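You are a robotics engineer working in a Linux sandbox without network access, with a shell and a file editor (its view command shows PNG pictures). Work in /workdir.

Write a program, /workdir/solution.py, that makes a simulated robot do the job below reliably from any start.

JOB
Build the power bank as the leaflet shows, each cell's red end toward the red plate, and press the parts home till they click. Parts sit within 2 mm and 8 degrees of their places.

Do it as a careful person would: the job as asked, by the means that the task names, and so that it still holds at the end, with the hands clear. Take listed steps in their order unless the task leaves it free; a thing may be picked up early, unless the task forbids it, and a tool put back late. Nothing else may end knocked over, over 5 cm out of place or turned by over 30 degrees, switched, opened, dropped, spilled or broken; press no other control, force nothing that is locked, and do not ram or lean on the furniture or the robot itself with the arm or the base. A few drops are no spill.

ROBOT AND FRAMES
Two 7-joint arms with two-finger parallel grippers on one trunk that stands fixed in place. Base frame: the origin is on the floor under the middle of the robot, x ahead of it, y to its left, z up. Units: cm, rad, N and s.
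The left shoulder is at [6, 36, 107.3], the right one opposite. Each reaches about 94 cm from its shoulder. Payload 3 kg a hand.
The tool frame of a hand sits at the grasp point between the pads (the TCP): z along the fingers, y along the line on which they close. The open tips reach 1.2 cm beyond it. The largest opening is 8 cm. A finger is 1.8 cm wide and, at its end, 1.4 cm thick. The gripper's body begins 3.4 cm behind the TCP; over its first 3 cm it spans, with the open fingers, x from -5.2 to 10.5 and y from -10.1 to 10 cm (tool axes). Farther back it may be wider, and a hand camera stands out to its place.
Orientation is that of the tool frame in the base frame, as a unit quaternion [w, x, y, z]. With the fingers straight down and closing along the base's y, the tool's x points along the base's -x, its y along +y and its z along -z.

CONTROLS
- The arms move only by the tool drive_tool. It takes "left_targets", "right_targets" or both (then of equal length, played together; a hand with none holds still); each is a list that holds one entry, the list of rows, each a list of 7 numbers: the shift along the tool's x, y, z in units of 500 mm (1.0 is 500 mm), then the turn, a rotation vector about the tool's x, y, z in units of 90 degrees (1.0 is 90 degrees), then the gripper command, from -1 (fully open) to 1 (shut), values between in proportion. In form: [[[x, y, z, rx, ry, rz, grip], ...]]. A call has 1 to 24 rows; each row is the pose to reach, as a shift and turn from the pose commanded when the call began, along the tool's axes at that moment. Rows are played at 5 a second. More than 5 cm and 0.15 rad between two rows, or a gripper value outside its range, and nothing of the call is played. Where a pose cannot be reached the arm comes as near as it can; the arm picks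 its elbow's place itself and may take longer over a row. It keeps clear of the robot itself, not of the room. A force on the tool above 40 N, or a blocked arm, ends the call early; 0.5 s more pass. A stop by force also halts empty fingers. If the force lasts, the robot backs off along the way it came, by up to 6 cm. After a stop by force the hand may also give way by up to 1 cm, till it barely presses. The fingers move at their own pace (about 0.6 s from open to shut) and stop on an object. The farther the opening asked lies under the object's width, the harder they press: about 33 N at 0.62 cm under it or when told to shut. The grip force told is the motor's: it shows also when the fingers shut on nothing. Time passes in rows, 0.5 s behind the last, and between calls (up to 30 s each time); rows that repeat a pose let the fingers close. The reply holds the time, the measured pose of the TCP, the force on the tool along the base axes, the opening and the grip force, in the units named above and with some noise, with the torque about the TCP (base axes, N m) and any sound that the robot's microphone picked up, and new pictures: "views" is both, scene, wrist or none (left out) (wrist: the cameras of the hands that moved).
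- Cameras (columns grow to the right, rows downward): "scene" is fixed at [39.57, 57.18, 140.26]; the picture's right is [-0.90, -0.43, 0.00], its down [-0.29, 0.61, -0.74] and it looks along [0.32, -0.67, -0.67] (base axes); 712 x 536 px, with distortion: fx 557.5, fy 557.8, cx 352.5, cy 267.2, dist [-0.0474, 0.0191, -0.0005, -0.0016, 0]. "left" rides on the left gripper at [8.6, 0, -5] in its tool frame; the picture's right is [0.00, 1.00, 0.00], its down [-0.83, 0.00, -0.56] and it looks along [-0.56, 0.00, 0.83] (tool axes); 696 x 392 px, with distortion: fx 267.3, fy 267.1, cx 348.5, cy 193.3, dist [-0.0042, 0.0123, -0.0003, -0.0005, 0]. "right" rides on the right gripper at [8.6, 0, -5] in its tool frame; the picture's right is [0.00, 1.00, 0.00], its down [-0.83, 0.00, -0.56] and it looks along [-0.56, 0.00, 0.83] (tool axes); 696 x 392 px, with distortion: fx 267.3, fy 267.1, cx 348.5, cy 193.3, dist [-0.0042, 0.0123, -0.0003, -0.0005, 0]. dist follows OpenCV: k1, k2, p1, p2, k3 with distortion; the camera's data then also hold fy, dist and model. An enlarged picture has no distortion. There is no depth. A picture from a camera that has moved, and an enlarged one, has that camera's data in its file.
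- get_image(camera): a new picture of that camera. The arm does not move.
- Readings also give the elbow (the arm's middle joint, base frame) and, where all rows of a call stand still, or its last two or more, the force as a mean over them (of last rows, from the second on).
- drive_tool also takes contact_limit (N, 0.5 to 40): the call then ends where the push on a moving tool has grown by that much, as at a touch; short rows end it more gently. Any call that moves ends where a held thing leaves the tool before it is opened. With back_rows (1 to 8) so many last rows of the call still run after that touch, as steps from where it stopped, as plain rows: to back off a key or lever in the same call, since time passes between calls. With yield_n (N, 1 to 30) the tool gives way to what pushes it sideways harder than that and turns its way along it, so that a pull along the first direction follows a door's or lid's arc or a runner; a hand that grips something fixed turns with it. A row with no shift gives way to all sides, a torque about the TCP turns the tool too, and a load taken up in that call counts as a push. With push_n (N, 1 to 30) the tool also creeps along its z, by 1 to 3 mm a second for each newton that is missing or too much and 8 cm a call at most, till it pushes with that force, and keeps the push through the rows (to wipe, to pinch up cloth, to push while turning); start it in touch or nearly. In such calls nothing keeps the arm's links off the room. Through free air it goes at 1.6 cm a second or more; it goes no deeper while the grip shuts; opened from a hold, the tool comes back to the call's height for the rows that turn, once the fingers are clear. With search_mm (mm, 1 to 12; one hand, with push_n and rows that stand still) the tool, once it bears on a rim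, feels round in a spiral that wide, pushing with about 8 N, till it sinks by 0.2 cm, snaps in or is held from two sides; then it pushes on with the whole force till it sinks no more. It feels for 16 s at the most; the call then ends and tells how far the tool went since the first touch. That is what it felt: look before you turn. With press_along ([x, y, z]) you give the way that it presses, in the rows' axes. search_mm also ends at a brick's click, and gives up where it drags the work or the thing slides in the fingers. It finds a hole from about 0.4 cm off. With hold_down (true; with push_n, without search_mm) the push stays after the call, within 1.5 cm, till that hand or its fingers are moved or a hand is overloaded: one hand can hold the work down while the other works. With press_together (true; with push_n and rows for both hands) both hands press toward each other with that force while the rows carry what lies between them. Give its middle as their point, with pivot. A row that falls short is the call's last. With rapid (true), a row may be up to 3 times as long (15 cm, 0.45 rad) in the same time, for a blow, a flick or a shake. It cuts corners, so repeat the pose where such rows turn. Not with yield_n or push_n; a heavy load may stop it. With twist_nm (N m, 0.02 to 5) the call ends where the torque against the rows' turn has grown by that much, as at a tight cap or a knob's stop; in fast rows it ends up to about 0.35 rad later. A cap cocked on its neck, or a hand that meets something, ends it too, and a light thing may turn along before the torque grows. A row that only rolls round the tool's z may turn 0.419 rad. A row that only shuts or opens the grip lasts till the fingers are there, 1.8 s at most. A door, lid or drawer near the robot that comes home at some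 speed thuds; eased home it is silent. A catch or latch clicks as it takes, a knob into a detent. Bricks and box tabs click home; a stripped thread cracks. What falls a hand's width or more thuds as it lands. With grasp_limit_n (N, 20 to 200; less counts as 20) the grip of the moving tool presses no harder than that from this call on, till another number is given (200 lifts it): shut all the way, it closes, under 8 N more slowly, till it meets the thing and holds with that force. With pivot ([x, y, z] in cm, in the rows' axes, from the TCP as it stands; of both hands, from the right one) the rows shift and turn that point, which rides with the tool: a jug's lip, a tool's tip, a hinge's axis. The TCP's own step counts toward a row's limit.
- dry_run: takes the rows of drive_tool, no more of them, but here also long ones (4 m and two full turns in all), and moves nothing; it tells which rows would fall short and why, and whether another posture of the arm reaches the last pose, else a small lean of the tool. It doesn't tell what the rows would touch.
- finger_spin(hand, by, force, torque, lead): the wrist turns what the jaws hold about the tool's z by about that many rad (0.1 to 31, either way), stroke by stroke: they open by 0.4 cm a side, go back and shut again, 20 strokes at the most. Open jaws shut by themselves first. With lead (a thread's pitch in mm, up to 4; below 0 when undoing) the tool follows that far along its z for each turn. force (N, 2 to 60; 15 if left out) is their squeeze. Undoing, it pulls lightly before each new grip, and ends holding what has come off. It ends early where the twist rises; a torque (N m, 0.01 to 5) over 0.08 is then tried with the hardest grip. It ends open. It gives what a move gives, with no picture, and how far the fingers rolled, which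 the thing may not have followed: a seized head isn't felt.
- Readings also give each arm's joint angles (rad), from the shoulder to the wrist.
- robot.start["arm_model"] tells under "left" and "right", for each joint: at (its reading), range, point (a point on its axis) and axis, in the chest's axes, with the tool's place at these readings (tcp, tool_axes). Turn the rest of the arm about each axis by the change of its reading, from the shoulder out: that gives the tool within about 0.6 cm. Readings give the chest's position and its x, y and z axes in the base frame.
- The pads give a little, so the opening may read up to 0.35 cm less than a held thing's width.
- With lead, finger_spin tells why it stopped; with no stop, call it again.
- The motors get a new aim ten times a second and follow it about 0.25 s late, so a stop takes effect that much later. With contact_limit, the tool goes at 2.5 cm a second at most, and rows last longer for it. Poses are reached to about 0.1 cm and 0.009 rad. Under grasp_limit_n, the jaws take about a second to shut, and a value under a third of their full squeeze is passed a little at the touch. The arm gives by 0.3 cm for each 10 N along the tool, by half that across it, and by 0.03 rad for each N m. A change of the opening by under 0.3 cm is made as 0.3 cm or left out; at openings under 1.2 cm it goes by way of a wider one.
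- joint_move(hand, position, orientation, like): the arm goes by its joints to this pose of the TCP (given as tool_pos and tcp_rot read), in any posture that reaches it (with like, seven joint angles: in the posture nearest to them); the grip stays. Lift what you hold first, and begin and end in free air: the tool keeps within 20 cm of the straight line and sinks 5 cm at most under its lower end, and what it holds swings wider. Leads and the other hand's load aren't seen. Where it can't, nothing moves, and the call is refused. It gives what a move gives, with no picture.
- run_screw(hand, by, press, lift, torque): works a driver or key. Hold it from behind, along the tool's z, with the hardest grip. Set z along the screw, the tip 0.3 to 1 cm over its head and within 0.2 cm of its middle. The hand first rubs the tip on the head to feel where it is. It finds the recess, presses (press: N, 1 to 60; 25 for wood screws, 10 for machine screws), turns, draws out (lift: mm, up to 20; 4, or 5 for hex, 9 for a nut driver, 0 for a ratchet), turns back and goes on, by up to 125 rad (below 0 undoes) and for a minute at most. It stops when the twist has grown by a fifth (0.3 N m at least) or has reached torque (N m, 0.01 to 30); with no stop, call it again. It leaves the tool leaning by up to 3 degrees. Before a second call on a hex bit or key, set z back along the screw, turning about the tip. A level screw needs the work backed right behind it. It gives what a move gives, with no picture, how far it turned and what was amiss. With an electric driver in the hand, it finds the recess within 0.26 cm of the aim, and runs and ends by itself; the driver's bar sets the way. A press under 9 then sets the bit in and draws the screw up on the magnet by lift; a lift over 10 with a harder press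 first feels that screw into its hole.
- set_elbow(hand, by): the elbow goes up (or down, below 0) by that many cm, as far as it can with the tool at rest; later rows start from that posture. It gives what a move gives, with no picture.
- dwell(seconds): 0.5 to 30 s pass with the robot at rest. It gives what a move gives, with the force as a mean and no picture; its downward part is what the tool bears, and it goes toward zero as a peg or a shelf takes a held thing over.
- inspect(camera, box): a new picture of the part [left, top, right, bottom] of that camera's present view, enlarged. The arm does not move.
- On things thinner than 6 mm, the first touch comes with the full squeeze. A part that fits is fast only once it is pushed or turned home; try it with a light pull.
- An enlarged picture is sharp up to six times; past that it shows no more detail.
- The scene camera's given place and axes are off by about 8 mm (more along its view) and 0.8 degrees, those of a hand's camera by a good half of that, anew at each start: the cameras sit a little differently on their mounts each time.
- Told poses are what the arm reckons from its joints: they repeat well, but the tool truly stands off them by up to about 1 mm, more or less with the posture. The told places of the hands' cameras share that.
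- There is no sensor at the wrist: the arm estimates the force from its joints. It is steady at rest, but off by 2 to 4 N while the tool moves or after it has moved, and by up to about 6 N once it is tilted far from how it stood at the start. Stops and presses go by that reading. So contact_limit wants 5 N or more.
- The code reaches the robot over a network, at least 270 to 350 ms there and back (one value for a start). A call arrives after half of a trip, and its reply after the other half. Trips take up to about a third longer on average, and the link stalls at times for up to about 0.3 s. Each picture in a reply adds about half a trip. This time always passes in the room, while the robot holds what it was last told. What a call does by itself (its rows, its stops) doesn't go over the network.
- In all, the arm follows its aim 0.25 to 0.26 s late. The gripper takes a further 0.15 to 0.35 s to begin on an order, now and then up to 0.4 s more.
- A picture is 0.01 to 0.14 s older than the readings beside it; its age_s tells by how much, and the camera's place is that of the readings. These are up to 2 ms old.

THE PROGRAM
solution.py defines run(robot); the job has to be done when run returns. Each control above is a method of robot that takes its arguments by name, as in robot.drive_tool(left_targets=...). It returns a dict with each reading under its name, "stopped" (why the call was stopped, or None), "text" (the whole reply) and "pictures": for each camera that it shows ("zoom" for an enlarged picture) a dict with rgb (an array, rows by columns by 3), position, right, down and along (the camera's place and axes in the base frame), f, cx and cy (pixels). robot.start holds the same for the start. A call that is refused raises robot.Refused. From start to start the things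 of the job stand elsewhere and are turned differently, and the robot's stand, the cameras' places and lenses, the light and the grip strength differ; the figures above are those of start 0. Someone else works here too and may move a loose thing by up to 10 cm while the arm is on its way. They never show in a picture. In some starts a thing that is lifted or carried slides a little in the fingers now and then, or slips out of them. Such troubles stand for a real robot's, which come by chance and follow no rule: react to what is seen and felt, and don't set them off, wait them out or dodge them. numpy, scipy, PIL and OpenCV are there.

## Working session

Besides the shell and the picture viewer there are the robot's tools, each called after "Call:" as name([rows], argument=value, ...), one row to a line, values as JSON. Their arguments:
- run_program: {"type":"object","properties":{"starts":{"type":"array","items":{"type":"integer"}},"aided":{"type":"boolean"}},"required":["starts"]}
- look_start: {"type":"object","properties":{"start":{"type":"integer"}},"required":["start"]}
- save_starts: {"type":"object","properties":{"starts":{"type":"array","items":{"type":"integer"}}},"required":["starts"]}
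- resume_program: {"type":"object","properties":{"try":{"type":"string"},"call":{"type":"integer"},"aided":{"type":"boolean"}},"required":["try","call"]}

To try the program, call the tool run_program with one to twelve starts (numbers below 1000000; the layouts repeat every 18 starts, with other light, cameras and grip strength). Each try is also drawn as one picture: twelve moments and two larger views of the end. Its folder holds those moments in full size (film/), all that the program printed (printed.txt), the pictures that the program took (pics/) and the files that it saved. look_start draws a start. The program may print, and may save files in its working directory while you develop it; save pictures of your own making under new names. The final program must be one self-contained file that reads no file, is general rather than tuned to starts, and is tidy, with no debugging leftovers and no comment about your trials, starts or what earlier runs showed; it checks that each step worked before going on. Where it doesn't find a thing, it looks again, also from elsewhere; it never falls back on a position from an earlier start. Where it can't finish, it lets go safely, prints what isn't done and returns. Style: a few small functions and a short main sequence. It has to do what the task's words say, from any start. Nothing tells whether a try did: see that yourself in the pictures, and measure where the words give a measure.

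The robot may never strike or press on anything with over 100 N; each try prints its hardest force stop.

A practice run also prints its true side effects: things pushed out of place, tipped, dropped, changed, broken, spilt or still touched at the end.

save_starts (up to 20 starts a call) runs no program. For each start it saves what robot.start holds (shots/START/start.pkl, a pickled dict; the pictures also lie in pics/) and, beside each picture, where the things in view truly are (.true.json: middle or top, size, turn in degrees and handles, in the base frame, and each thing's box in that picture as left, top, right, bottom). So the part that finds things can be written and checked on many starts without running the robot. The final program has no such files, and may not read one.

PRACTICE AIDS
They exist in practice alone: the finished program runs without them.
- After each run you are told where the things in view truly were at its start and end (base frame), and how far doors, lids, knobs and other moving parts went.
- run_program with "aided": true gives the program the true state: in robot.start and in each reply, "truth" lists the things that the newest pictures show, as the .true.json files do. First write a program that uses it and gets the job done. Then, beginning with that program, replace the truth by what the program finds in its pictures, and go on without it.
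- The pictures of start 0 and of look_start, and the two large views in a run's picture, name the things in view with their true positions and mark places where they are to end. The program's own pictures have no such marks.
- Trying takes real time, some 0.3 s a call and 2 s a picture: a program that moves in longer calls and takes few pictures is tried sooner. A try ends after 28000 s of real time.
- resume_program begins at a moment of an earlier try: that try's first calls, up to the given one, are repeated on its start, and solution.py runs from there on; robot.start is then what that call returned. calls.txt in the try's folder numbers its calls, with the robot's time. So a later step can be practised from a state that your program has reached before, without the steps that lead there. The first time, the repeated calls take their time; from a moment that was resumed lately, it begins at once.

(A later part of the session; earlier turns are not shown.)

View /workdir/pics/scenes0.png

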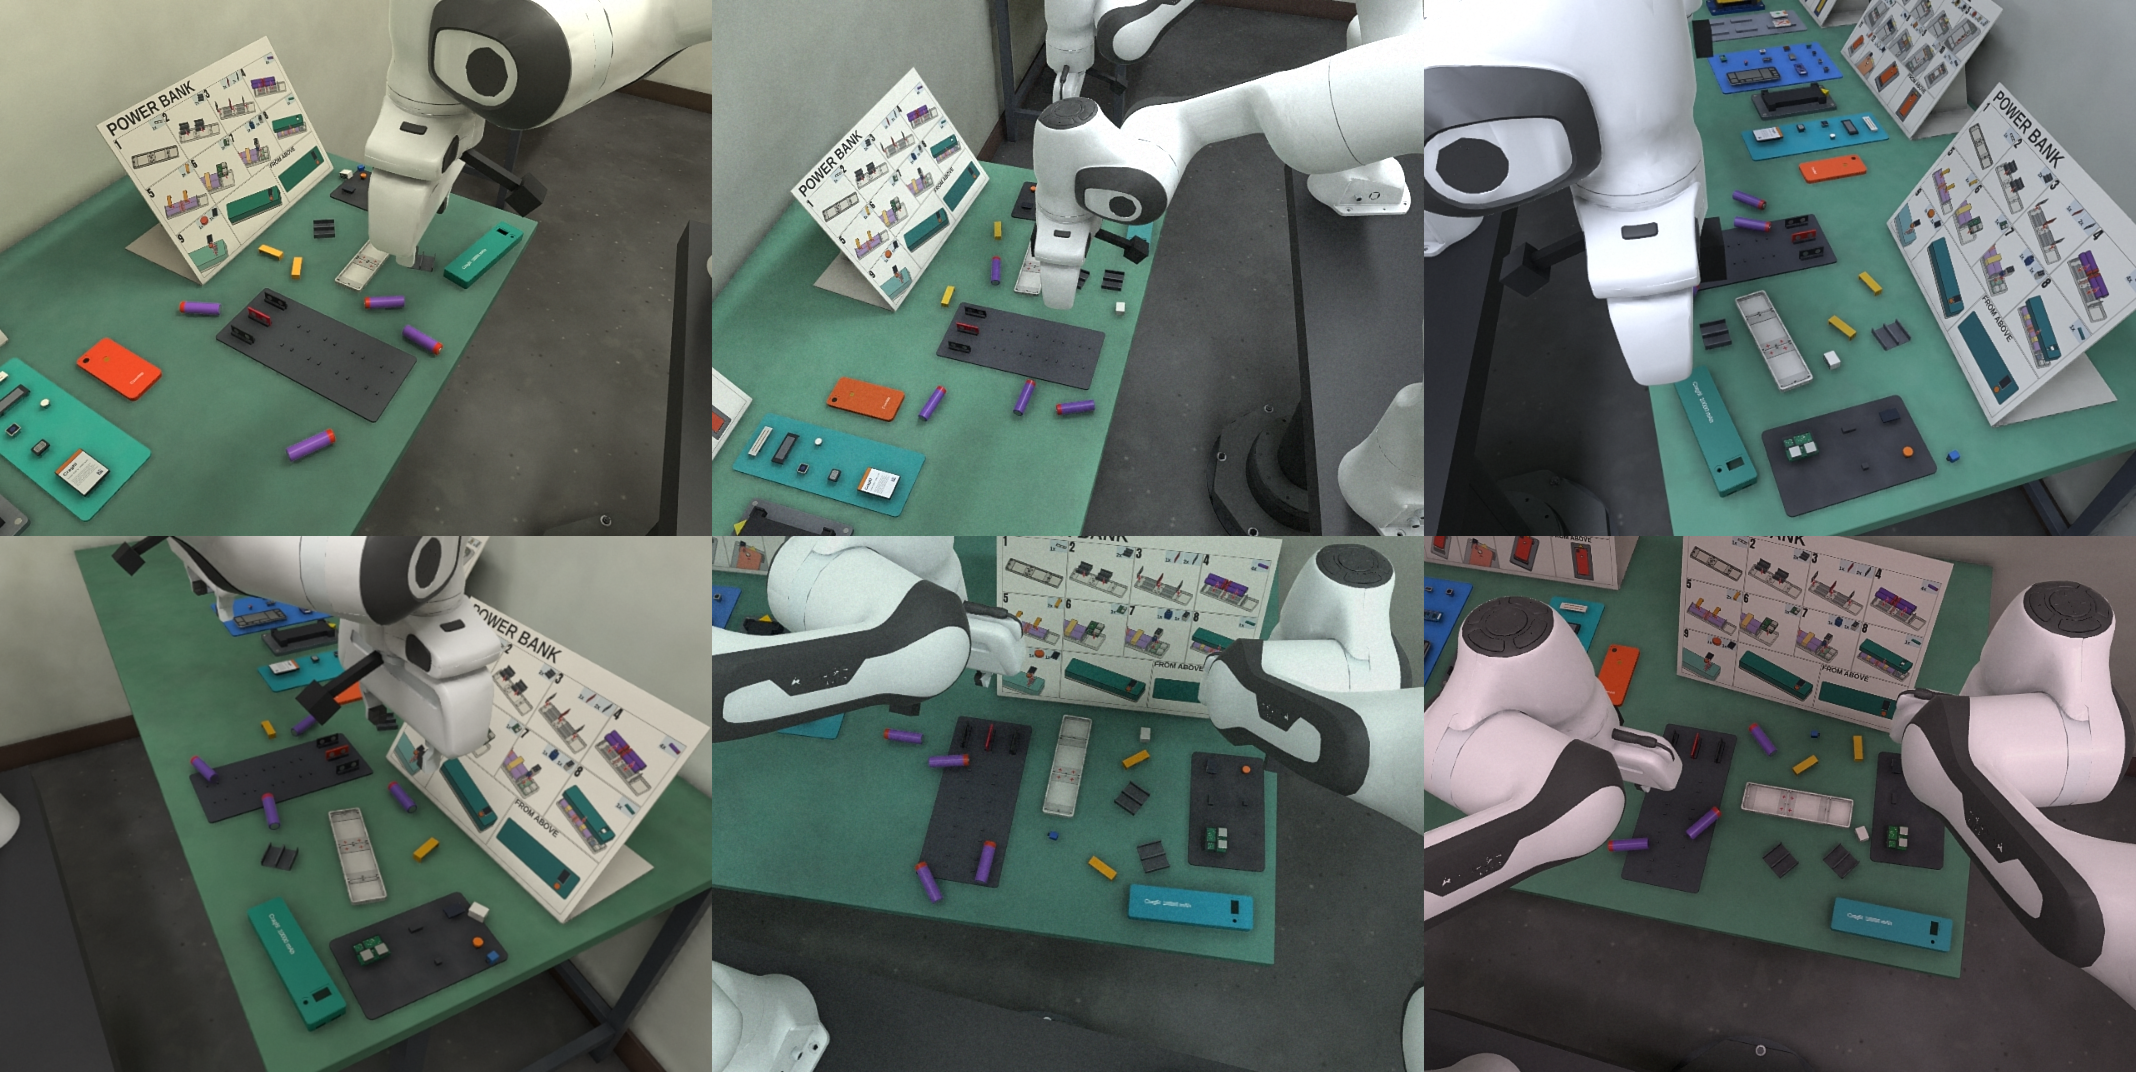

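```bash
cd /workdir; for n in "power bank case" "power bank lid" "charge meter" "switch block" "control board" "plus plate"; do grep "$n" truthall.txt | nl -v0; done; grep -E "cell" truthall.txt | awk '{ if ($7!=0) print }' | tail -n +9; cut -d[ -f1 truthall.txt | grep -v == | sort | uniq -c
```

```text
     0	   power bank case [68.9, -12.4, 74.5] [18.4, 5.0, 0.8] -95.0 0 [74.1, 74.9] 
     1	   power bank case [69.6, -3.8, 73.7]  -92.0 0 [73.3, 74.1] 
     2	   power bank case [59.7, -0.3, 73.5]  103.0 0 [73.1, 73.9] 
     3	   power bank case [55.4, 0.8, 75.3]  -109.0 0 [74.9, 75.7] 
     4	   power bank case [56.2, 4.3, 74.0]  3.0 0 [73.6, 74.4] 
     5	   power bank case [62.3, 3.0, 74.1]  -86.0 0 [73.7, 74.5] 
     6	   power bank case [58.9, 1.7, 74.6]  -89.0 0 [74.2, 75.0] 
     7	   power bank case [60.5, -6.1, 73.7]  -95.0 0 [73.3, 74.1] 
     8	   power bank case [52.5, 10.9, 74.2]  -93.0 0 [73.8, 74.6] 
     9	   power bank case [60.4, -14.7, 73.9]  -95.0 0 [73.5, 74.3] 
    10	   power bank case [53.3, 9.2, 73.9]  177.0 0 [73.5, 74.3] 
    11	   power bank case [69.1, -1.4, 73.6]  -85.0 0 [73.2, 74.0] 
    12	   power bank case [63.7, -2.9, 75.4]  -90.0 0 [75.0, 75.8] 
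    13	   power bank case [67.5, 3.5, 75.1]  -92.0 0 [74.7, 75.5] 
    14	   power bank case [64.8, 9.9, 73.7]  -84.0 0 [73.3, 74.1] 
    15	   power bank case [67.3, 0.5, 74.4]  -93.0 0 [74.0, 74.8] 
    16	   power bank case [59.9, 6.6, 75.3]  18.0 0 [74.9, 75.7] 
    17	   power bank case [68.5, 0.4, 74.2]  -79.0 0 [73.8, 74.6] 
     0	   power bank lid [50.5, -21.1, 75.0] [18.4, 5.0, 1.8] -108.0 0 [74.1, 75.9] 
     1	   power bank lid [49.4, -17.8, 74.2]  89.0 0 [73.3, 75.1] 
     2	   power bank lid [49.4, -13.9, 74.0]  -75.0 0 [73.1, 75.0] 
     3	   power bank lid [39.4, -11.1, 75.8]  -91.0 0 [74.9, 76.7] 
     4	   power bank lid [36.8, -19.3, 74.5]  -83.0 0 [73.6, 75.4] 
     5	   power bank lid [46.4, -16.0, 74.7]  -87.0 0 [73.7, 75.6] 
     6	   power bank lid [46.4, -12.7, 75.2]  -80.0 0 [74.2, 76.1] 
     7	   power bank lid [45.2, -14.7, 74.2]  -82.0 0 [73.3, 75.1] 
     8	   power bank lid [37.6, -6.8, 74.7]  -96.0 0 [73.8, 75.6] 
     9	   power bank lid [46.5, -27.0, 74.4]  -109.0 0 [73.5, 75.3] 
    10	   power bank lid [41.6, -14.8, 74.4]  91.0 0 [73.5, 75.3] 
    11	   power bank lid [54.8, -18.9, 74.1]  -87.0 0 [73.2, 75.0] 
    12	   power bank lid [48.3, -18.7, 75.9]  -92.0 0 [75.0, 76.8] 
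    13	   power bank lid [50.8, -6.4, 75.6]  -94.0 0 [74.7, 76.5] 
    14	   power bank lid [50.8, -6.7, 74.2]  -74.0 0 [73.3, 75.1] 
    15	   power bank lid [52.7, -10.4, 74.9]  -102.0 0 [74.0, 75.8] 
    16	   power bank lid [38.4, -17.6, 75.8]  -91.0 0 [74.9, 76.7] 
    17	   power bank lid [55.5, -14.4, 74.8]  -93.0 0 [73.8, 75.7] 
     0	   charge meter [84.3, -33.6, 75.0] [1.3, 2.2, 1.6] -8.0 91 [74.1, 75.9] 
     1	   charge meter [51.2, 6.5, 74.0]  -176.0 90 [73.3, 74.6] 
     2	   charge meter [67.5, -6.1, 73.8]  13.0 90 [73.1, 74.4] 
     3	   charge meter [63.7, -17.3, 76.0]  8.0 90 [75.3, 76.6] 
     4	   charge meter [64.6, -7.1, 74.2]  97.0 90 [73.6, 74.9] 
     5	   charge meter [59.9, -8.5, 74.4]  78.0 90 [73.7, 75.0] 
     6	   charge meter [71.2, -3.8, 75.3]  -83.0 90 [74.2, 76.4] 
     7	   charge meter [56.5, -1.1, 73.9]  -91.0 90 [73.3, 74.6] 
     8	   charge meter [54.3, -16.3, 74.5]  -94.0 90 [73.8, 75.1] 
     9	   charge meter [69.9, -12.7, 74.1]  86.0 90 [73.5, 74.8] 
    10	   charge meter [55.5, 2.5, 74.1]  -169.0 90 [73.5, 74.8] 
    11	   charge meter [61.7, -10.2, 73.8]  167.0 90 [73.2, 74.5] 
    12	   charge meter [58.9, 9.6, 76.0]  -127.0 90 [75.4, 76.7] 
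    13	   charge meter [73.1, -3.7, 75.3]  55.0 90 [74.7, 76.0] 
    14	   charge meter [56.9, 3.0, 74.0]  5.0 90 [73.3, 74.6] 
    15	   charge meter [69.6, 14.5, 75.1]  -111.0 90 [74.4, 75.7] 
    16	   charge meter [73.6, -23.9, 75.5]  -32.0 90 [74.9, 76.2] 
    17	   charge meter [54.4, -0.3, 74.5]  102.0 90 [73.8, 75.1] 
     0	   switch block [82.4, -37.2, 75.0] [1.0, 1.0, 1.6] -114.0 90 [74.5, 75.5] 
     1	   switch block [62.0, -6.2, 73.8]  85.0 90 [73.3, 74.3] 
     2	   switch block [79.0, -23.6, 73.6]  -165.0 90 [73.1, 74.1] 
     3	   switch block [60.6, -23.6, 75.8]  178.0 90 [75.3, 76.3] 
     4	   switch block [43.4, 3.7, 74.1]  84.0 90 [73.6, 74.6] 
     5	   switch block [76.1, 3.1, 74.2]  -79.0 90 [73.7, 74.7] 
     6	   switch block [52.6, 6.4, 74.7]  6.0 90 [74.2, 75.2] 
     7	   switch block [58.2, -30.5, 74.2]  -29.0 90 [73.7, 74.7] 
     8	   switch block [40.6, 7.3, 74.8]  0.0 0 [74.0, 75.6] 
     9	   switch block [73.9, -10.8, 74.0]  135.0 90 [73.5, 74.5] 
    10	   switch block [68.9, 12.0, 74.0]  70.0 90 [73.5, 74.5] 
    11	   switch block [79.8, -24.5, 74.1]  43.0 90 [73.6, 74.6] 
    12	   switch block [65.6, -15.3, 75.5]  -43.0 90 [75.0, 76.0] 
    13	   switch block [67.7, 7.6, 75.4]  164.0 90 [74.9, 75.9] 
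    14	   switch block [63.4, 7.9, 74.0]  -174.0 90 [73.5, 74.5] 
    15	   switch block [55.9, 8.2, 74.5]  178.0 90 [74.0, 75.0] 
    16	   switch block [44.2, 8.2, 75.4]  -128.0 90 [74.9, 75.9] 
    17	   switch block [68.6, 5.5, 74.5]  -8.0 90 [74.0, 75.0] 
     0	   control board [68.5, -27.6, 75.8] [3.2, 4.0, 1.1] -98.0 0 [75.2, 76.3] 
     1	   control board [61.9, -19.0, 75.0]  -93.0 0 [74.4, 75.5] 
     2	   control board [60.1, -18.9, 74.8]  -83.0 0 [74.2, 75.3] 
     3	   control board [48.1, -15.1, 76.6]  -95.0 0 [76.0, 77.1] 
     4	   control board [48.4, -21.3, 75.2]  -83.0 0 [74.7, 75.8] 
     5	   control board [60.5, -14.2, 75.4]  -83.0 0 [74.8, 75.9] 
     6	   control board [57.9, -14.3, 75.9]  -88.0 0 [75.3, 76.4] 
     7	   control board [55.5, -23.1, 74.9]  -100.0 0 [74.4, 75.5] 
     8	   control board [50.5, -5.1, 75.5]  -86.0 0 [74.9, 76.0] 
     9	   control board [56.8, -31.3, 75.1]  -92.0 0 [74.6, 75.7] 
    10	   control board [52.5, -15.9, 75.1]  -88.0 0 [74.6, 75.7] 
    11	   control board [66.7, -18.0, 74.8]  -89.0 0 [74.3, 75.4] 
    12	   control board [61.6, -24.1, 76.6]  -99.0 0 [76.1, 77.2] 
    13	   control board [62.1, -13.2, 76.3]  -99.0 0 [75.8, 76.9] 
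    14	   control board [60.9, -7.4, 75.0]  -85.0 0 [74.4, 75.5] 
    15	   control board [66.6, -17.0, 75.7]  -84.0 0 [75.1, 76.2] 
    16	   control board [52.7, -21.8, 76.5]  -85.0 0 [76.0, 77.1] 
    17	   control board [70.0, -17.9, 75.5]  -86.0 0 [74.9, 76.0] 
     0	   plus plate [78.9, 9.5, 75.5] [0.2, 4.3, 1.9] -96.0 0 [74.5, 76.4] 
     1	   plus plate [78.8, 16.2, 74.7]  -96.0 0 [73.7, 75.6] 
     2	   plus plate [68.9, 19.8, 74.5]  -84.0 0 [73.5, 75.4] 
     3	   plus plate [64.4, 22.2, 76.3]  -95.0 0 [75.3, 77.2] 
     4	   plus plate [57.7, 18.1, 74.9]  -86.0 0 [74.0, 75.9] 
     5	   plus plate [68.2, 22.7, 75.1]  -87.0 0 [74.1, 76.0] 
     6	   plus plate [68.0, 21.9, 75.6]  -86.0 0 [74.6, 76.5] 
     7	   plus plate [67.4, 13.9, 74.6]  -92.0 0 [73.7, 75.6] 
     8	   plus plate [57.9, 29.9, 75.2]  -88.0 0 [74.2, 76.1] 
     9	   plus plate [71.4, 6.0, 74.8]  -95.0 0 [73.9, 75.8] 
    10	   plus plate [62.8, 20.9, 74.8]  -88.0 0 [73.9, 75.8] 
    11	   plus plate [75.1, 19.9, 74.5]  -86.0 0 [73.6, 75.5] 
    12	   plus plate [73.0, 15.7, 76.3]  -90.0 0 [75.4, 77.3] 
    13	   plus plate [76.4, 22.8, 76.0]  -92.0 0 [75.1, 77.0] 
    14	   plus plate [70.7, 30.2, 74.7]  -84.0 0 [73.7, 75.6] 
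    15	   plus plate [76.3, 19.5, 75.4]  -93.0 0 [74.4, 76.3] 
    16	   plus plate [59.3, 19.7, 76.2]  -88.0 0 [75.3, 77.2] 
    17	   plus plate [77.0, 19.5, 75.2]  -83.0 0 [74.2, 76.1] 
   lithium cell [47.9, 9.0, 74.3]  63.0 5 [73.1, 75.4] 
   lithium cell [48.1, 14.6, 76.0]  75.0 4 [74.9, 77.2] 
   lithium cell [31.3, 20.1, 74.8]  43.0 6 [73.5, 76.0] 
   lithium cell [47.6, 14.8, 74.6]  153.0 22 [73.4, 75.8] 
   lithium cell [56.5, 25.5, 74.2]  4.0 107 [73.1, 75.3] 
   lithium cell [63.9, 24.6, 74.2]  -150.0 156 [73.0, 75.4] 
   lithium cell [61.2, 16.0, 74.6]  106.0 4 [73.5, 75.8] 
   lithium cell [37.3, 28.7, 74.6]  108.0 4 [73.5, 75.8] 
   lithium cell [57.4, 26.3, 74.4]  49.0 7 [73.1, 75.6] 
   lithium cell [60.5, 16.9, 74.5]  64.0 68 [73.3, 75.7] 
   lithium cell [60.4, 23.7, 76.1]  40.0 6 [74.9, 77.3] 
   lithium cell [63.5, 37.4, 75.6]  13.0 122 [74.3, 76.8] 
   lithium cell [73.5, 30.9, 75.6]  -175.0 45 [74.3, 76.8] 
   lithium cell [74.4, 12.1, 75.6]  7.0 148 [74.3, 76.8] 
   lithium cell [45.2, 35.3, 74.5]  146.0 7 [73.3, 75.7] 
   lithium cell [55.2, 15.8, 75.3]  111.0 1 [74.4, 76.3] 
     36    cell clamp 
     36    cell cradle 
     18    charge meter 
     18    control board 
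     72    lithium cell 
     36    minus plate 
     18    plus plate 
     18    power bank case 
     18    power bank lid 
     18    switch block 
```

```bash
cd /workdir; cat > devlib.py <<'E'
import numpy as np, cv2, pickle, json
from scipy.spatial.transform import Rotation as Rot, Slerp

def q2R(q): return Rot.from_quat([q[1],q[2],q[3],q[0]]).as_matrix()
def R2q(R):
    q=Rot.from_matrix(R).as_quat(); return [q[3],q[0],q[1],q[2]]
def Rz(a): return Rot.from_rotvec([0,0,a]).as_matrix()
def Ry(a): return Rot.from_rotvec([0,a,0]).as_matrix()
def Rx(a): return Rot.from_rotvec([a,0,0]).as_matrix()
DOWN=np.diag([-1.,1,-1])
class Arm:
    def __init__(s,robot,h):
        s.r=robot;s.h=h;s.last=robot.start
        s.p=np.array(s.last[h+'_tool_pos']);s.R=q2R(s.last[h+'_tcp_rot']);s.g=1-s.last[h+'_finger_gap']/4
        s.g=max(-1,s.g)
    def pos(s): return np.array(s.last[s.h+'_tool_pos'])
    def rot(s): return q2R(s.last[s.h+'_tcp_rot'])
    def go(s,p=None,R=None,gap=None,step=4.5,astep=0.14,hold=0,**kw):
        p=s.p if p is None else np.array(p,float); R=s.R if R is None else R
        if gap is not None: s.g=float(np.clip(1-gap/4,-1,1))
        rv=Rot.from_matrix(s.R.T@R).as_rotvec()
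        n=max(1,int(np.ceil(max(np.linalg.norm(p-s.p)/step,np.linalg.norm(rv)/astep))))
        way=[(s.p+(p-s.p)*k/n,s.R@Rot.from_rotvec(rv*k/n).as_matrix()) for k in range(1,n+1)]
        way+=[way[-1]]*hold
        while way:
            w,way=way[:24],way[24:]
            rows=[[*(s.R.T@(a-s.p)/50),*(Rot.from_matrix(s.R.T@b).as_rotvec()/(np.pi/2)),s.g] for a,b in w]
            rows=[[float(x) for x in r] for r in rows]
            s.last=s.r.drive_tool(**{s.h+'_targets':[rows]},**kw)
            s.p,s.R=w[-1]
            if s.last['stopped']:
                print('stopped',s.last['stopped']); s.p=s.pos(); s.R=s.rot(); break
        return s.last
def proj(pic,P):
    d=np.asarray(P,float)-pic['position']
    z=d@pic['along']
    return np.stack([pic['cx']+pic['f']*(d@pic['right'])/z,pic['cy']+pic.get('fy',pic['f'])*(d@pic['down'])/z],-1)
def look_pose(target,dist,yaw,tilt):
    "tool pose so that camera looks at target; tilt = angle of view from the vertical"
    R=Rz(yaw)@Ry(np.arcsin(.5625)-tilt)@DOWN
    al=R@np.array([-.5625,0,.8268])
    c=np.array(target)-al*dist
    return c-R@np.array([8.6,0,-5]),R
E
cat > solution.py <<'E'
import sys; sys.path.insert(0,'/workdir')
E
cat devlib.py > solution.py; cat >> solution.py <<'E'
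def run(robot):
    A=Arm(robot,'right');B=Arm(robot,'left')
    print(robot.start.get('truth'))
    B.go([45,45,110])
    p,R=look_pose([84,-8,84],30,0,0.85)
    r=A.go(p,R,views='both')
    print(r['text'])
    print(r.keys())
    print(r.get('truth'))
    for j in range(3):
      for i in range(3):
        z=robot.inspect(camera='right',box=[118+i*150,j*125,118+i*150+170,j*125+140])
    print(z['text'],{k:v if k!='rgb' else v.shape for k,v in z['pictures']['zoom'].items()})
E
```

```text
(no output)
```

Call:
run_program(starts=[4], aided=true)

```text
start 4: the program ran to its end; ended at 10 s after 11 calls; force stops 0; side effects: none; picture: runs/003_start4/film.png
truly, at the start (base frame, cm): power bank case middle [56.2, 4.3, 74.0], turned 3.0 degrees; minus plate middle [57.3, 22.3, 74.9], turned -86.0 degrees; plus plate middle [57.7, 18.1, 74.9], turned -86.0 degrees; minus plate middle [58.0, 13.9, 74.9], turned -86.0 degrees; cell cradle middle [52.7, -7.2, 74.1], turned -114.0 degrees; lithium cell middle [31.3, 20.1, 74.8], turned 43.0 degrees; lithium cell middle [54.8, 32.5, 74.5], turned 94.0 degrees; cell cradle middle [43.7, -12.4, 74.1], turned -61.0 degrees; lithium cell middle [36.5, 12.6, 74.9], turned 3.0 degrees; lithium cell middle [52.0, 23.4, 74.9], turned -73.0 degrees; control board middle [48.4, -21.3, 75.2], turned -83.0 degrees; cell clamp middle [39.9, -5.1, 74.1], turned -24.0 degrees; cell clamp middle [59.6, -6.5, 74.1], turned 43.0 degrees; charge meter middle [64.6, -7.1, 74.2], turned 97.0 degrees; switch block middle [43.4, 3.7, 74.1], turned 84.0 degrees; power bank lid middle [36.8, -19.3, 74.5], turned -83.0 degrees
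truly, at the end (base frame, cm): power bank case middle [56.2, 4.3, 74.0], turned 3.0 degrees; minus plate middle [57.3, 22.3, 74.9], turned -86.0 degrees; plus plate middle [57.7, 18.1, 74.9], turned -86.0 degrees; minus plate middle [58.0, 13.9, 74.9], turned -86.0 degrees; cell cradle middle [52.7, -7.2, 74.1], turned -114.0 degrees; lithium cell middle [31.3, 20.1, 74.8], turned 43.0 degrees; lithium cell middle [54.8, 32.5, 74.5], turned 94.0 degrees; cell cradle middle [43.7, -12.4, 74.1], turned -61.0 degrees; lithium cell middle [36.5, 12.6, 74.9], turned 3.0 degrees; lithium cell middle [52.0, 23.4, 74.9], turned -73.0 degrees; control board middle [48.4, -21.3, 75.2], turned -83.0 degrees; cell clamp middle [39.9, -5.1, 74.1], turned -24.0 degrees; cell clamp middle [59.6, -6.5, 74.1], turned 43.0 degrees; charge meter middle [64.6, -7.1, 74.2], turned 97.0 degrees; switch block middle [43.4, 3.7, 74.1], turned 84.0 degrees; power bank lid middle [36.8, -19.3, 74.5], turned -83.0 degrees
 z of", 'chest position', 'chest axes', 'truth', 'pictures'])
[{'name': 'power bank case', 'centre': [56.2, 4.3, 74.0], 'size': [18.4, 5.0, 0.8], 'yaw': 3.0, 'tilt': 0, 'foot_top_z': [73.6, 74.4]}, {'name': 'minus plate', 'centre': [57.3, 22.3, 74.9], 'size': [0.2, 4.3, 1.9], 'yaw': -86.0, 'tilt': 0, 'foot_top_z': [74.0, 75.9]}, {'name': 'plus plate', 'centre': [57.7, 18.1, 74.9], 'size': [0.2, 4.3, 1.9], 'yaw': -86.0, 'tilt': 0, 'foot_top_z': [74.0, 75.9]}, {'name': 'minus plate', 'centre': [58.0, 13.9, 74.9], 'size': [0.2, 4.3, 1.9], 'yaw': -86.0, 'tilt': 0, 'foot_top_z': [74.0, 75.9]}, {'name': 'cell cradle', 'centre': [52.7, -7.2, 74.1], 'size': [4.0, 4.5, 1.1], 'yaw': -114.0, 'tilt': 0, 'foot_top_z': [73.6, 74.6]}, {'name': 'lithium cell', 'centre': [31.3, 20.1, 74.8],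 'size': [6.5, 1.8, 1.8], 'yaw': 43.0, 'tilt': 6, 'foot_top_z': [73.5, 76.0]}, {'name': 'lithium cell', 'centre': [54.8, 32.5, 74.5], 'size': [6.5, 1.8, 1.8], 'yaw': 94.0, 'tilt': 0, 'foot_top_z': [73.6, 75.4]}, {'name': 'cell cradle', 'centre': [43.7, -12.4, 74.1], 'size': [4.0, 4.5, 1.1], 'yaw': -61.0, 'tilt': 0, 'foot_top_z': [73.6, 74.6]}, {'name': 'lithium cell', 'centre': [36.5, 12.6, 74.9], 'size': [6.5, 1.8, 1.8], 'yaw': 3.0, 'tilt': 0, 'foot_top_z': [74.0, 75.8]}, {'name': 'lithium cell', 'centre': [52.0, 23.4, 74.9], 'size': [6.5, 1.8, 1.8], 'yaw': -73.0, 'tilt': 0, 'foot_top_z': [74.0, 75.8]}, {'name': 'control board', 'centre': [48.4, -21.3, 75.2], 'size': [3.2, 4.0, 1.1], 'yaw': -83.0, 'tilt': 0, 'foot_top_z': [74.7, 75.8]}, {'name': 'cell clamp', 'centre': [39.9, -5.1, 74.1], 'size': [1.4, 4.5, 1.1], 'yaw': -24.0, 'tilt': 0, 'foot_top_z': [73.6, 74.7]}, {'name': 'cell clamp', 'centre': [59.6, -6.5, 74.1], 'size': [1.4, 4.5, 1.1], 'yaw': 43.0, 'tilt': 0, 'foot_top_z': [73.6, 74.7]}, {'name': 'charge meter', 'centre': [64.6, -7.1, 74.2], 'size': [1.3, 2.2, 1.6], 'yaw': 97.0, 'tilt': 90, 'foot_top_z': [73.6, 74.9]}, {'name': 'switch block', 'centre': [43.4, 3.7, 74.1], 'size': [1.0, 1.0, 1.6], 'yaw': 84.0, 'tilt': 90, 'foot_top_z': [73.6, 74.6]}, {'name': 'power bank lid', 'centre': [36.8, -19.3, 74.5], 'size': [18.4, 5.0, 1.8], 'yaw': -83.0, 'tilt': 0, 'foot_top_z': [73.6, 75.4]}]
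2.78 times; it has an f, cx and cy of its own {'position': array([ 61.42,  -8.14, 103.93]), 'right': array([0.0025, 1.    , 0.001 ]), 'down': array([ 0.6597, -0.0025,  0.7516]), 'along': array([ 0.7516, -0.0013, -0.6597]), 'f': 743.3, 'cx': -80.6, 'cy': -157.4, 'age_s': 0.111, 'rgb': (390, 696, 3)}
```

```bash
cd /workdir; ls runs/003_start4 runs/003_start4/pics; cut -c1-400 runs/003_start4/printed.txt; cat runs/003_start4/calls.txt | cut -c1-200
```

```text
runs/003_start4:
calls.txt
film
film.png
pics
printed.txt
solution.py

runs/003_start4/pics:
000_left.json
000_left.png
000_right.json
000_right.png
000_scene.json
000_scene.png
002_right.json
002_right.png
002_scene.json
002_scene.png
003_zoom.json
003_zoom.png
004_zoom.json
004_zoom.png
005_zoom.json
005_zoom.png
006_zoom.json
006_zoom.png
007_zoom.json
007_zoom.png
008_zoom.json
008_zoom.png
009_zoom.json
009_zoom.png
010_zoom.json
010_zoom.png
011_zoom.json
011_zoom.png
[{'name': 'power bank case', 'centre': [56.2, 4.3, 74.0], 'size': [18.4, 5.0, 0.8], 'yaw': 3.0, 'tilt': 0, 'foot_top_z': [73.6, 74.4]}, {'name': 'minus plate', 'centre': [57.3, 22.3, 74.9], 'size': [0.2, 4.3, 1.9], 'yaw': -86.0, 'tilt': 0, 'foot_top_z': [74.0, 75.9]}, {'name': 'plus plate', 'centre': [57.7, 18.1, 74.9], 'size': [0.2, 4.3, 1.9], 'yaw': -86.0, 'tilt': 0, 'foot_top_z': [74.0, 75.9]},
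time_s: 5.0
left_tool_pos: [45.07, 44.94, 110.01]
left_tcp_rot: [0.0, -0.001, 1.0, 0.0]
left_contact_force: [-0.9, 0.0, -0.5]
left_moment: [0.37, -0.05, -0.13]
left_finger_gap: 7.99
left_gripper_force: 0.1
left_joint angles: [0.038, -0.487, -0.236, 2.471, -0.12, 1.15, -0.12]
left_elbow: [-1.6, 38.2, 138.99]
right_tool_pos: [71.02, -8.01, 101.09]
right_tcp_rot: [0.124, 0.001, 0.992, 0.001]
right_contact_force: [-1.3, -0.3, -0.1]
right_moment: [0.11, -0.31, 0.11]
right_finger_gap: 7.99
right_gripper_force: 0.0
right_joint angles: [0.325, 0.431, 0.113, 1.702, -0.209, 0.794, 0.555]
right_elbow: [25.3, -28.49, 132.61]
right joints allow a turn about the tool's z of: [2.094, -4.538]
chest position: [0.0, 0.01, 107.29]
chest axes: [[1.0, 0.0001, 0.0], [-0.0001, 1.0, 0.0], [0.0, 0.0, 1.0]]
dict_keys(['stopped', 'text', 'time_s', 'left_tool_pos', 'left_tcp_rot', 'left_contact_force', 'left_moment', 'left_finger_gap', 'left_gripper_force', 'left_joint angles', 'left_elbow', 'right_tool_pos', 'right_tcp_rot', 'right_contact_force', 'right_moment', 'right_finger_gap', 'right_gripper_force', 'right_joint angles', 'right_elbow', "right joints allow a turn about the tool's z of", 'chest po
[{'name': 'power bank case', 'centre': [56.2, 4.3, 74.0], 'size': [18.4, 5.0, 0.8], 'yaw': 3.0, 'tilt': 0, 'foot_top_z': [73.6, 74.4]}, {'name': 'minus plate', 'centre': [57.3, 22.3, 74.9], 'size': [0.2, 4.3, 1.9], 'yaw': -86.0, 'tilt': 0, 'foot_top_z': [74.0, 75.9]}, {'name': 'plus plate', 'centre': [57.7, 18.1, 74.9], 'size': [0.2, 4.3, 1.9], 'yaw': -86.0, 'tilt': 0, 'foot_top_z': [74.0, 75.9]},
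2.78 times; it has an f, cx and cy of its own {'position': array([ 61.42,  -8.14, 103.93]), 'right': array([0.0025, 1.    , 0.001 ]), 'down': array([ 0.6597, -0.0025,  0.7516]), 'along': array([ 0.7516, -0.0013, -0.6597]), 'f': 743.3, 'cx': -80.6, 'cy': -157.4, 'age_s': 0.111, 'rgb': (390, 696, 3)}
1 2.8 s drive_tool
2 5.0 s drive_tool
3 5.7 s inspect
4 6.1 s inspect
5 6.7 s inspect
6 7.1 s inspect
7 7.7 s inspect
8 8.1 s inspect
9 8.7 s inspect
10 9.1 s inspect
11 9.6 s inspect
```

View /workdir/runs/003_start4/film.png

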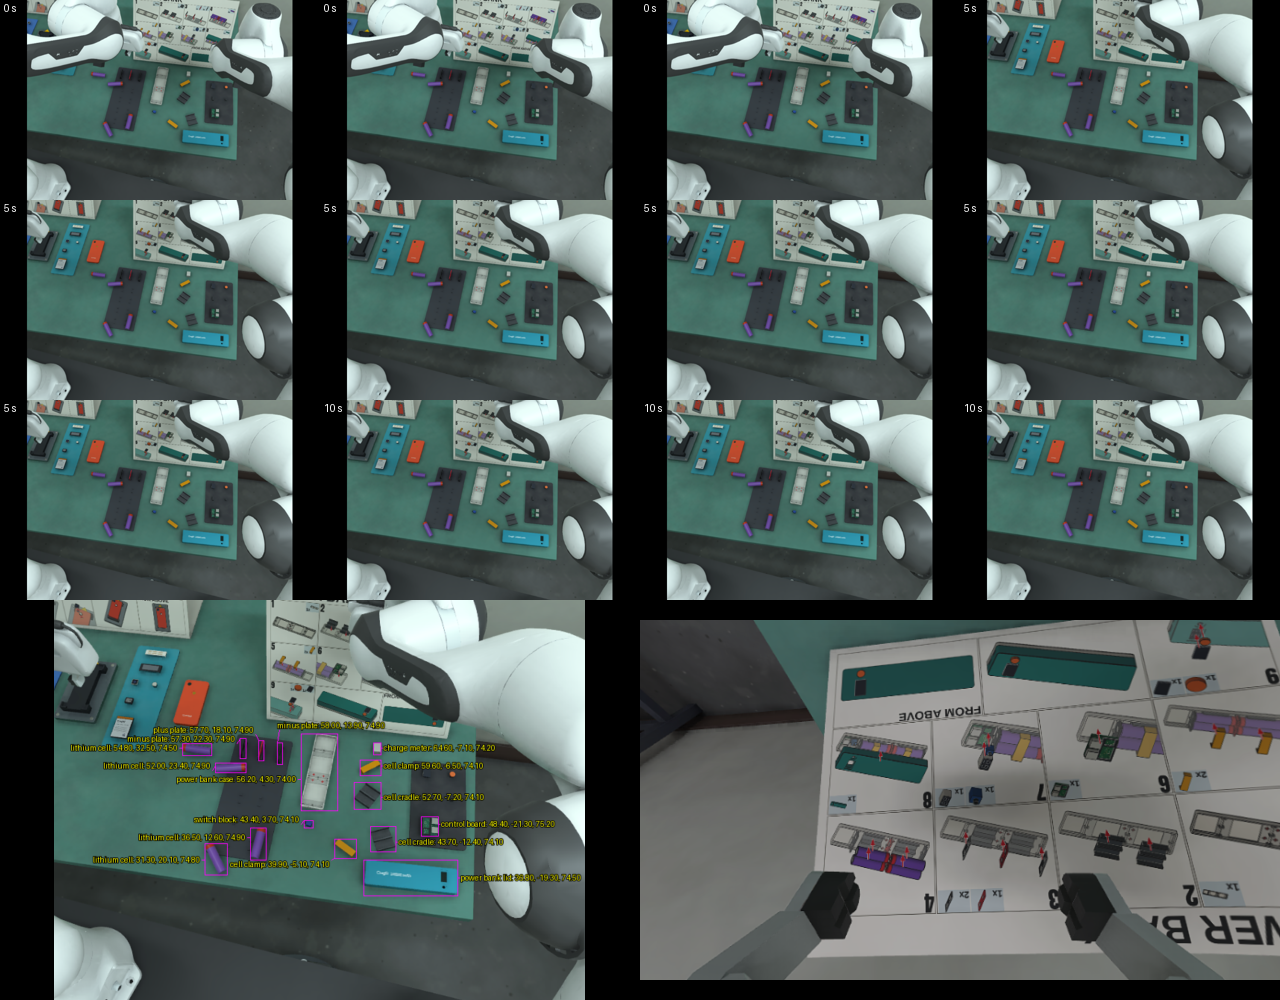

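```bash
cd /workdir; cat devlib.py > solution.py; cat >> solution.py <<'E'
def zoom(robot,pic,P,half,name,flip=True):
    u=proj(pic,P); d=np.linalg.norm(np.array(P)-pic['position']); h=half*pic['f']/d
    box=[int(max(0,u[0]-h*1.5)),int(max(0,u[1]-h)),int(min(696,u[0]+h*1.5)),int(min(392,u[1]+h))]
    return zb(robot,box,name)
def zb(robot,box,name):
    z=robot.inspect(camera='right',box=box)
    print(name,box,z['text'][-300:])
    cv2.imwrite(name+'.png',z['pictures']['zoom']['rgb'][::-1,::-1,::-1])
def run(robot):
    A=Arm(robot,'right');B=Arm(robot,'left')
    B.go([40,55,115])
    p,R=look_pose([84,-8,84],30,0,0.85)
    r=A.go(p,R,views='wrist')
    for n,(x,y) in dict(L4=(260,255),L3=(385,255),L2=(530,255),L8=(265,165),L7=(385,155),L6=(510,140),L11=(290,65),L10=(460,55),L9=(610,50),L5=(625,130),L1=(625,250)).items():
        zb(robot,[max(0,x-90),max(0,y-60),min(696,x+90),y+60],n)
    A.go([60,-8,103],DOWN)
    for n,P,half in [('case',[56.2,4.3,74],4),('plates',[57.7,18.1,74.9],4),('cradle',[52.7,-7.2,74.1],3),('clamp',[59.6,-6.5,74.1],2.5),('meter',[64.6,-7.1,74.2],2),('switch',[43.4,3.7,74.1],2),('board',[48.4,-21.3,75.2],2.5),('small',[58,-22,74.5],3.5),('lid',[36.8,-19.3,74.5],7)]:
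        for k,(yaw,tilt) in enumerate([(0,0.1),(0,0.9),(1.3,0.9)]):
            p,R=look_pose(P,22,yaw,tilt)
            r=A.go(p,R,views='wrist')
            pic=r['pictures']['right']
            if n=='case':
                zoom(robot,pic,np.array(P)+[5,0,0],5,f'{n}a{k}');zoom(robot,pic,np.array(P)-[5,0,0],5,f'{n}b{k}')
            else: zoom(robot,pic,P,half,f'{n}{k}')
E
cat > mont.py <<'E'
import sys
from PIL import Image, ImageDraw
out,cols=sys.argv[1],int(sys.argv[2]); fs=sys.argv[3:]
sc=1
if fs[0].startswith('x'): sc=float(fs[0][1:]); fs=fs[1:]
ims=[Image.open(f).convert('RGB') for f in fs]
ims=[i.resize((int(i.width*sc),int(i.height*sc)),Image.LANCZOS) for i in ims]
w=max(i.width for i in ims);h=max(i.height for i in ims)
M=Image.new('RGB',(w*cols,h*((len(ims)+cols-1)//cols)))
for k,i in enumerate(ims):
    ImageDraw.Draw(i).text((3,3),fs[k].split('/')[-1],fill=(255,255,0))
    M.paste(i,(k%cols*w,k//cols*h))
M.save(out)
E
```

```text
(no output)
```

Call:
run_program(starts=[4])

```text
start 4: the program ran to its end; ended at 109 s after 71 calls; force stops 0; side effects: none; picture: runs/004_start4/film.png
truly, at the start (base frame, cm): power bank case middle [56.2, 4.3, 74.0], turned 3.0 degrees; minus plate middle [57.3, 22.3, 74.9], turned -86.0 degrees; plus plate middle [57.7, 18.1, 74.9], turned -86.0 degrees; minus plate middle [58.0, 13.9, 74.9], turned -86.0 degrees; cell cradle middle [52.7, -7.2, 74.1], turned -114.0 degrees; lithium cell middle [31.3, 20.1, 74.8], turned 43.0 degrees; lithium cell middle [54.8, 32.5, 74.5], turned 94.0 degrees; cell cradle middle [43.7, -12.4, 74.1], turned -61.0 degrees; lithium cell middle [36.5, 12.6, 74.9], turned 3.0 degrees; lithium cell middle [52.0, 23.4, 74.9], turned -73.0 degrees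; control board middle [48.4, -21.3, 75.2], turned -83.0 degrees; cell clamp middle [39.9, -5.1, 74.1], turned -24.0 degrees; cell clamp middle [59.6, -6.5, 74.1], turned 43.0 degrees; charge meter middle [64.6, -7.1, 74.2], turned 97.0 degrees; switch block middle [43.4, 3.7, 74.1], turned 84.0 degrees; power bank lid middle [36.8, -19.3, 74.5], turned -83.0 degrees
truly, at the end (base frame, cm): power bank case middle [56.2, 4.3, 74.0], turned 3.0 degrees; minus plate middle [57.3, 22.3, 74.9], turned -86.0 degrees; plus plate middle [57.7, 18.1, 74.9], turned -86.0 degrees; minus plate middle [58.0, 13.9, 74.9], turned -86.0 degrees; cell cradle middle [52.7, -7.2, 74.1], turned -114.0 degrees; lithium cell middle [31.3, 20.1, 74.8], turned 43.0 degrees; lithium cell middle [54.8, 32.5, 74.5], turned 94.0 degrees; cell cradle middle [43.7, -12.4, 74.1], turned -61.0 degrees; lithium cell middle [36.5, 12.6, 74.9], turned 3.0 degrees; lithium cell middle [52.0, 23.4, 74.9], turned -73.0 degrees; control board middle [48.4, -21.3, 75.2], turned -83.0 degrees; cell clamp middle [39.9, -5.1, 74.1], turned -24.0 degrees; cell clamp middle [59.6, -6.5, 74.1], turned 43.0 degrees; charge meter middle [64.6, -7.1, 74.2], turned 97.0 degrees; switch block middle [43.4, 3.7, 74.1], turned 84.0 degrees; power bank lid middle [36.8, -19.3, 74.5], turned -83.0 degrees
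ts own
L10 [370, 0, 550, 115] 3.39 times; it has an f, cx and cy of its own
L9 [520, 0, 696, 110] 3.51 times; it has an f, cx and cy of its own
L5 [535, 70, 696, 190] 3.25 times; it has an f, cx and cy of its own
L1 [535, 190, 696, 310] 3.25 times; it has an f, cx and cy of its own
casea0 [262, 193, 436, 309] 3.35 times; it has an f, cx and cy of its own
caseb0 [259, 71, 440, 191] 3.24 times; it has an f, cx and cy of its own
casea1 [273, 173, 426, 274] 3.85 times; it has an f, cx and cy of its own
caseb1 [241, 74, 458, 218] 2.70 times; it has an f, cx and cy of its own
casea2 [209, 144, 379, 258] 3.41 times; it has an f, cx and cy of its own
caseb2 [319, 119, 505, 243] 3.14 times; it has an f, cx and cy of its own
plates0 [307, 146, 455, 244] 3.97 times; it has an f, cx and cy of its own
plates1 [307, 149, 451, 245] 4.05 times; it has an f, cx and cy of its own
plates2 [287, 168, 421, 258] 4.32 times; it has an f, cx and cy of its own
cradle0 [341, 101, 464, 183] 4.74 times; it has an f, cx and cy of its own
cradle1 [339, 144, 474, 233] 4.37 times; it has an f, cx and cy of its own
cradle2 [353, 203, 457, 272] 5.64 times; it has an f, cx and cy of its own
clamp0 [334, 110, 434, 177] 5.80 times; it has an f, cx and cy of its own
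clamp1 [334, 145, 446, 220] 5.19 times; it has an f, cx and cy of its own
clamp2 [358, 192, 448, 252] 6.48 times; it has an f, cx and cy of its own
meter0 [333, 115, 412, 167] 7.48 times; it has an f, cx and cy of its own
meter1 [331, 146, 420, 205] 6.60 times; it has an f, cx and cy of its own
meter2 [366, 189, 439, 238] 7.94 times; it has an f, cx and cy of its own
switch0 [381, 143, 461, 196] 7.34 times; it has an f, cx and cy of its own
switch1 [381, 178, 462, 233] 7.07 times; it has an f, cx and cy of its own
switch2 [353, 224, 418, 268] 8.82 times; it has an f, cx and cy of its own
board0 [369, 71, 476, 143] 5.41 times; it has an f, cx and cy of its own
board1 [371, 143, 499, 228] 4.58 times; it has an f, cx and cy of its own
board2 [391, 225, 477, 282] 6.82 times; it has an f, cx and cy of its own
small0 [324, 56, 469, 153] 4.02 times; it has an f, cx and cy of its own
small1 [314, 109, 495, 230] 3.21 times; it has an f, cx and cy of its own
small2 [373, 195, 499, 278] 4.69 times; it has an f, cx and cy of its own
lid0 [304, 11, 608, 213] 1.93 times; it has an f, cx and cy of its own
lid1 [295, 86, 643, 318] 1.68 times; it has an f, cx and cy of its own
lid2 [318, 199, 544, 350] 2.58 times; it has an f, cx and cy of its own
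```

```bash
cd /workdir; R=runs/004_start4; grep -v "times" $R/printed.txt; ls $R; cd $R; python3 ../../mont.py ../../pics/leaf1.png 3 L1.png L2.png L3.png L4.png L5.png L6.png L7.png L8.png L9.png L10.png L11.png; for f in pics/*right.json; do echo $f $(cut -c1-150 $f); done
```

```text
L1.png
L10.png
L11.png
L2.png
L3.png
L4.png
L5.png
L6.png
L7.png
L8.png
L9.png
board0.png
board1.png
board2.png
calls.txt
casea0.png
casea1.png
casea2.png
caseb0.png
caseb1.png
caseb2.png
clamp0.png
clamp1.png
clamp2.png
cradle0.png
cradle1.png
cradle2.png
film
film.png
lid0.png
lid1.png
lid2.png
meter0.png
meter1.png
meter2.png
pics
plates0.png
plates1.png
plates2.png
printed.txt
small0.png
small1.png
small2.png
solution.py
switch0.png
switch1.png
switch2.png
pics/000_right.json {"position": [47.99, -22.81, 102.23], "right": [0.0006, 1.0, -0.0004], "down": [0.8257, -0.0003, 0.5642], "along": [0.5642, -0.0007, -0.8257], "f": 26
pics/002_right.json {"position": [61.43, -8.11, 103.98], "right": [0.0001, 1.0, -0.0049], "down": [0.6628, 0.0035, 0.7488], "along": [0.7488, -0.0033, -0.6628], "f": 267.
pics/017_right.json {"position": [54.01, 4.16, 96.02], "right": [-0.0019, 1.0, 0.0018], "down": [0.9949, 0.0017, 0.1011], "along": [0.1011, 0.002, -0.9949], "f": 267.3, "
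pics/020_right.json {"position": [38.89, 4.2, 87.85], "right": [0.0023, 1.0, 0.0018], "down": [0.6207, -0.0029, 0.784], "along": [0.784, -0.0006, -0.6207], "f": 267.3, "c
pics/024_right.json {"position": [51.73, -12.32, 87.73], "right": [-0.9634, 0.2683, -0.0014], "down": [0.165, 0.5966, 0.7854], "along": [0.2116, 0.7563, -0.619], "f": 267
pics/028_right.json {"position": [53.86, 13.52, 95.87], "right": [-0.1687, 0.9841, 0.0565], "down": [0.9674, 0.1542, 0.2008], "along": [0.1889, 0.0886, -0.978], "f": 267.
pics/030_right.json {"position": [39.72, 11.68, 86.31], "right": [-0.1667, 0.984, 0.0637], "down": [0.5404, 0.0372, 0.8406], "along": [0.8247, 0.1746, -0.5379], "f": 267.
pics/033_right.json {"position": [55.05, -2.58, 86.56], "right": [-0.9909, 0.1057, -0.0822], "down": [-0.0095, 0.5567, 0.8307], "along": [0.1336, 0.8239, -0.5506], "f": 2
pics/035_right.json {"position": [53.31, -12.24, 93.09], "right": [-0.1707, 0.9833, 0.0633], "down": [0.9674, 0.1551, 0.2], "along": [0.1868, 0.0953, -0.9778], "f": 267.3
pics/038_right.json {"position": [39.1, -14.06, 83.49], "right": [-0.1724, 0.9831, 0.0615], "down": [0.5394, 0.0419, 0.841], "along": [0.8242, 0.1782, -0.5375], "f": 267.
pics/040_right.json {"position": [54.58, -28.2, 83.71], "right": [-0.9915, 0.1036, -0.079], "down": [-0.0079, 0.5572, 0.8303], "along": [0.1299, 0.8238, -0.5516], "f": 26
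pics/043_right.json {"position": [59.92, -10.34, 93.85], "right": [-0.1645, 0.9846, 0.0592], "down": [0.9689, 0.1501, 0.1967], "along": [0.1848, 0.0897, -0.9787], "f": 26
pics/045_right.json {"position": [45.84, -12.29, 84.16], "right": [-0.1671, 0.9841, 0.0611], "down": [0.5452, 0.0406, 0.8374], "along": [0.8215, 0.1732, -0.5433], "f": 26
pics/048_right.json {"position": [61.13, -26.37, 84.35], "right": [-0.991, 0.1074, -0.0803], "down": [-0.0079, 0.551, 0.8345], "along": [0.1339, 0.8276, -0.5451], "f": 26
pics/050_right.json {"position": [65.0, -10.12, 94.42], "right": [-0.1621, 0.985, 0.0592], "down": [0.9695, 0.1478, 0.1955], "along": [0.1839, 0.0891, -0.9789], "f": 267.
pics/053_right.json {"position": [50.78, -11.97, 84.7], "right": [-0.1679, 0.984, 0.0604], "down": [0.5394, 0.0404, 0.8411], "along": [0.8251, 0.1737, -0.5375], "f": 267.
pics/055_right.json {"position": [66.15, -26.18, 84.9], "right": [-0.9915, 0.1066, -0.0749], "down": [-0.0035, 0.5526, 0.8334], "along": [0.1302, 0.8266, -0.5476], "f": 2
pics/058_right.json {"position": [42.35, -2.93, 92.86], "right": [-0.1651, 0.9844, 0.0605], "down": [0.9688, 0.1504, 0.1969], "along": [0.1848, 0.0911, -0.9786], "f": 267
pics/060_right.json {"position": [28.18, -4.72, 83.27], "right": [-0.1682, 0.9841, 0.0577], "down": [0.541, 0.0431, 0.8398], "along": [0.824, 0.1724, -0.5397], "f": 267.3
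pics/063_right.json {"position": [43.51, -18.96, 83.44], "right": [-0.991, 0.1104, -0.0758], "down": [-0.0021, 0.5532, 0.8331], "along": [0.134, 0.8257, -0.5481], "f": 26
pics/065_right.json {"position": [51.36, -26.76, 92.83], "right": [-0.1656, 0.9843, 0.0617], "down": [0.9687, 0.1506, 0.1974], "along": [0.185, 0.0925, -0.9783], "f": 267
pics/068_right.json {"position": [37.13, -28.64, 83.18], "right": [-0.1655, 0.984, 0.0663], "down": [0.538, 0.0338, 0.8422], "along": [0.8266, 0.1751, -0.535], "f": 267.3
pics/070_right.json {"position": [52.54, -42.76, 83.49], "right": [-0.9913, 0.1042, -0.0797], "down": [-0.0092, 0.5512, 0.8343], "along": [0.1309, 0.8278, -0.5455], "f":
pics/073_right.json {"position": [60.99, -26.0, 93.11], "right": [-0.1689, 0.9836, 0.063], "down": [0.9681, 0.1536, 0.1981], "along": [0.1852, 0.0945, -0.9782], "f": 267.
pics/076_right.json {"position": [46.81, -27.74, 83.5], "right": [-0.1696, 0.9835, 0.063], "down": [0.5405, 0.0394, 0.8404], "along": [0.8241, 0.1766, -0.5383], "f": 267.
pics/078_right.json {"position": [62.16, -41.9, 83.72], "right": [-0.9916, 0.1037, -0.077], "down": [-0.0065, 0.5559, 0.8312], "along": [0.129, 0.8247, -0.5506], "f": 267
pics/081_right.json {"position": [39.72, -26.59, 91.25], "right": [-0.1643, 0.9847, 0.0585], "down": [0.9695, 0.1503, 0.1939], "along": [0.1822, 0.0886, -0.9793], "f": 26
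pics/083_right.json {"position": [25.5, -28.48, 81.48], "right": [-0.1698, 0.9833, 0.0652], "down": [0.5369, 0.0368, 0.8428], "along": [0.8264, 0.1782, -0.5341], "f": 267
pics/086_right.json {"position": [40.91, -42.66, 81.78], "right": [-0.9915, 0.1049, -0.0766], "down": [-0.0055, 0.5549, 0.8319], "along": [0.1298, 0.8253, -0.5496], "f":
```

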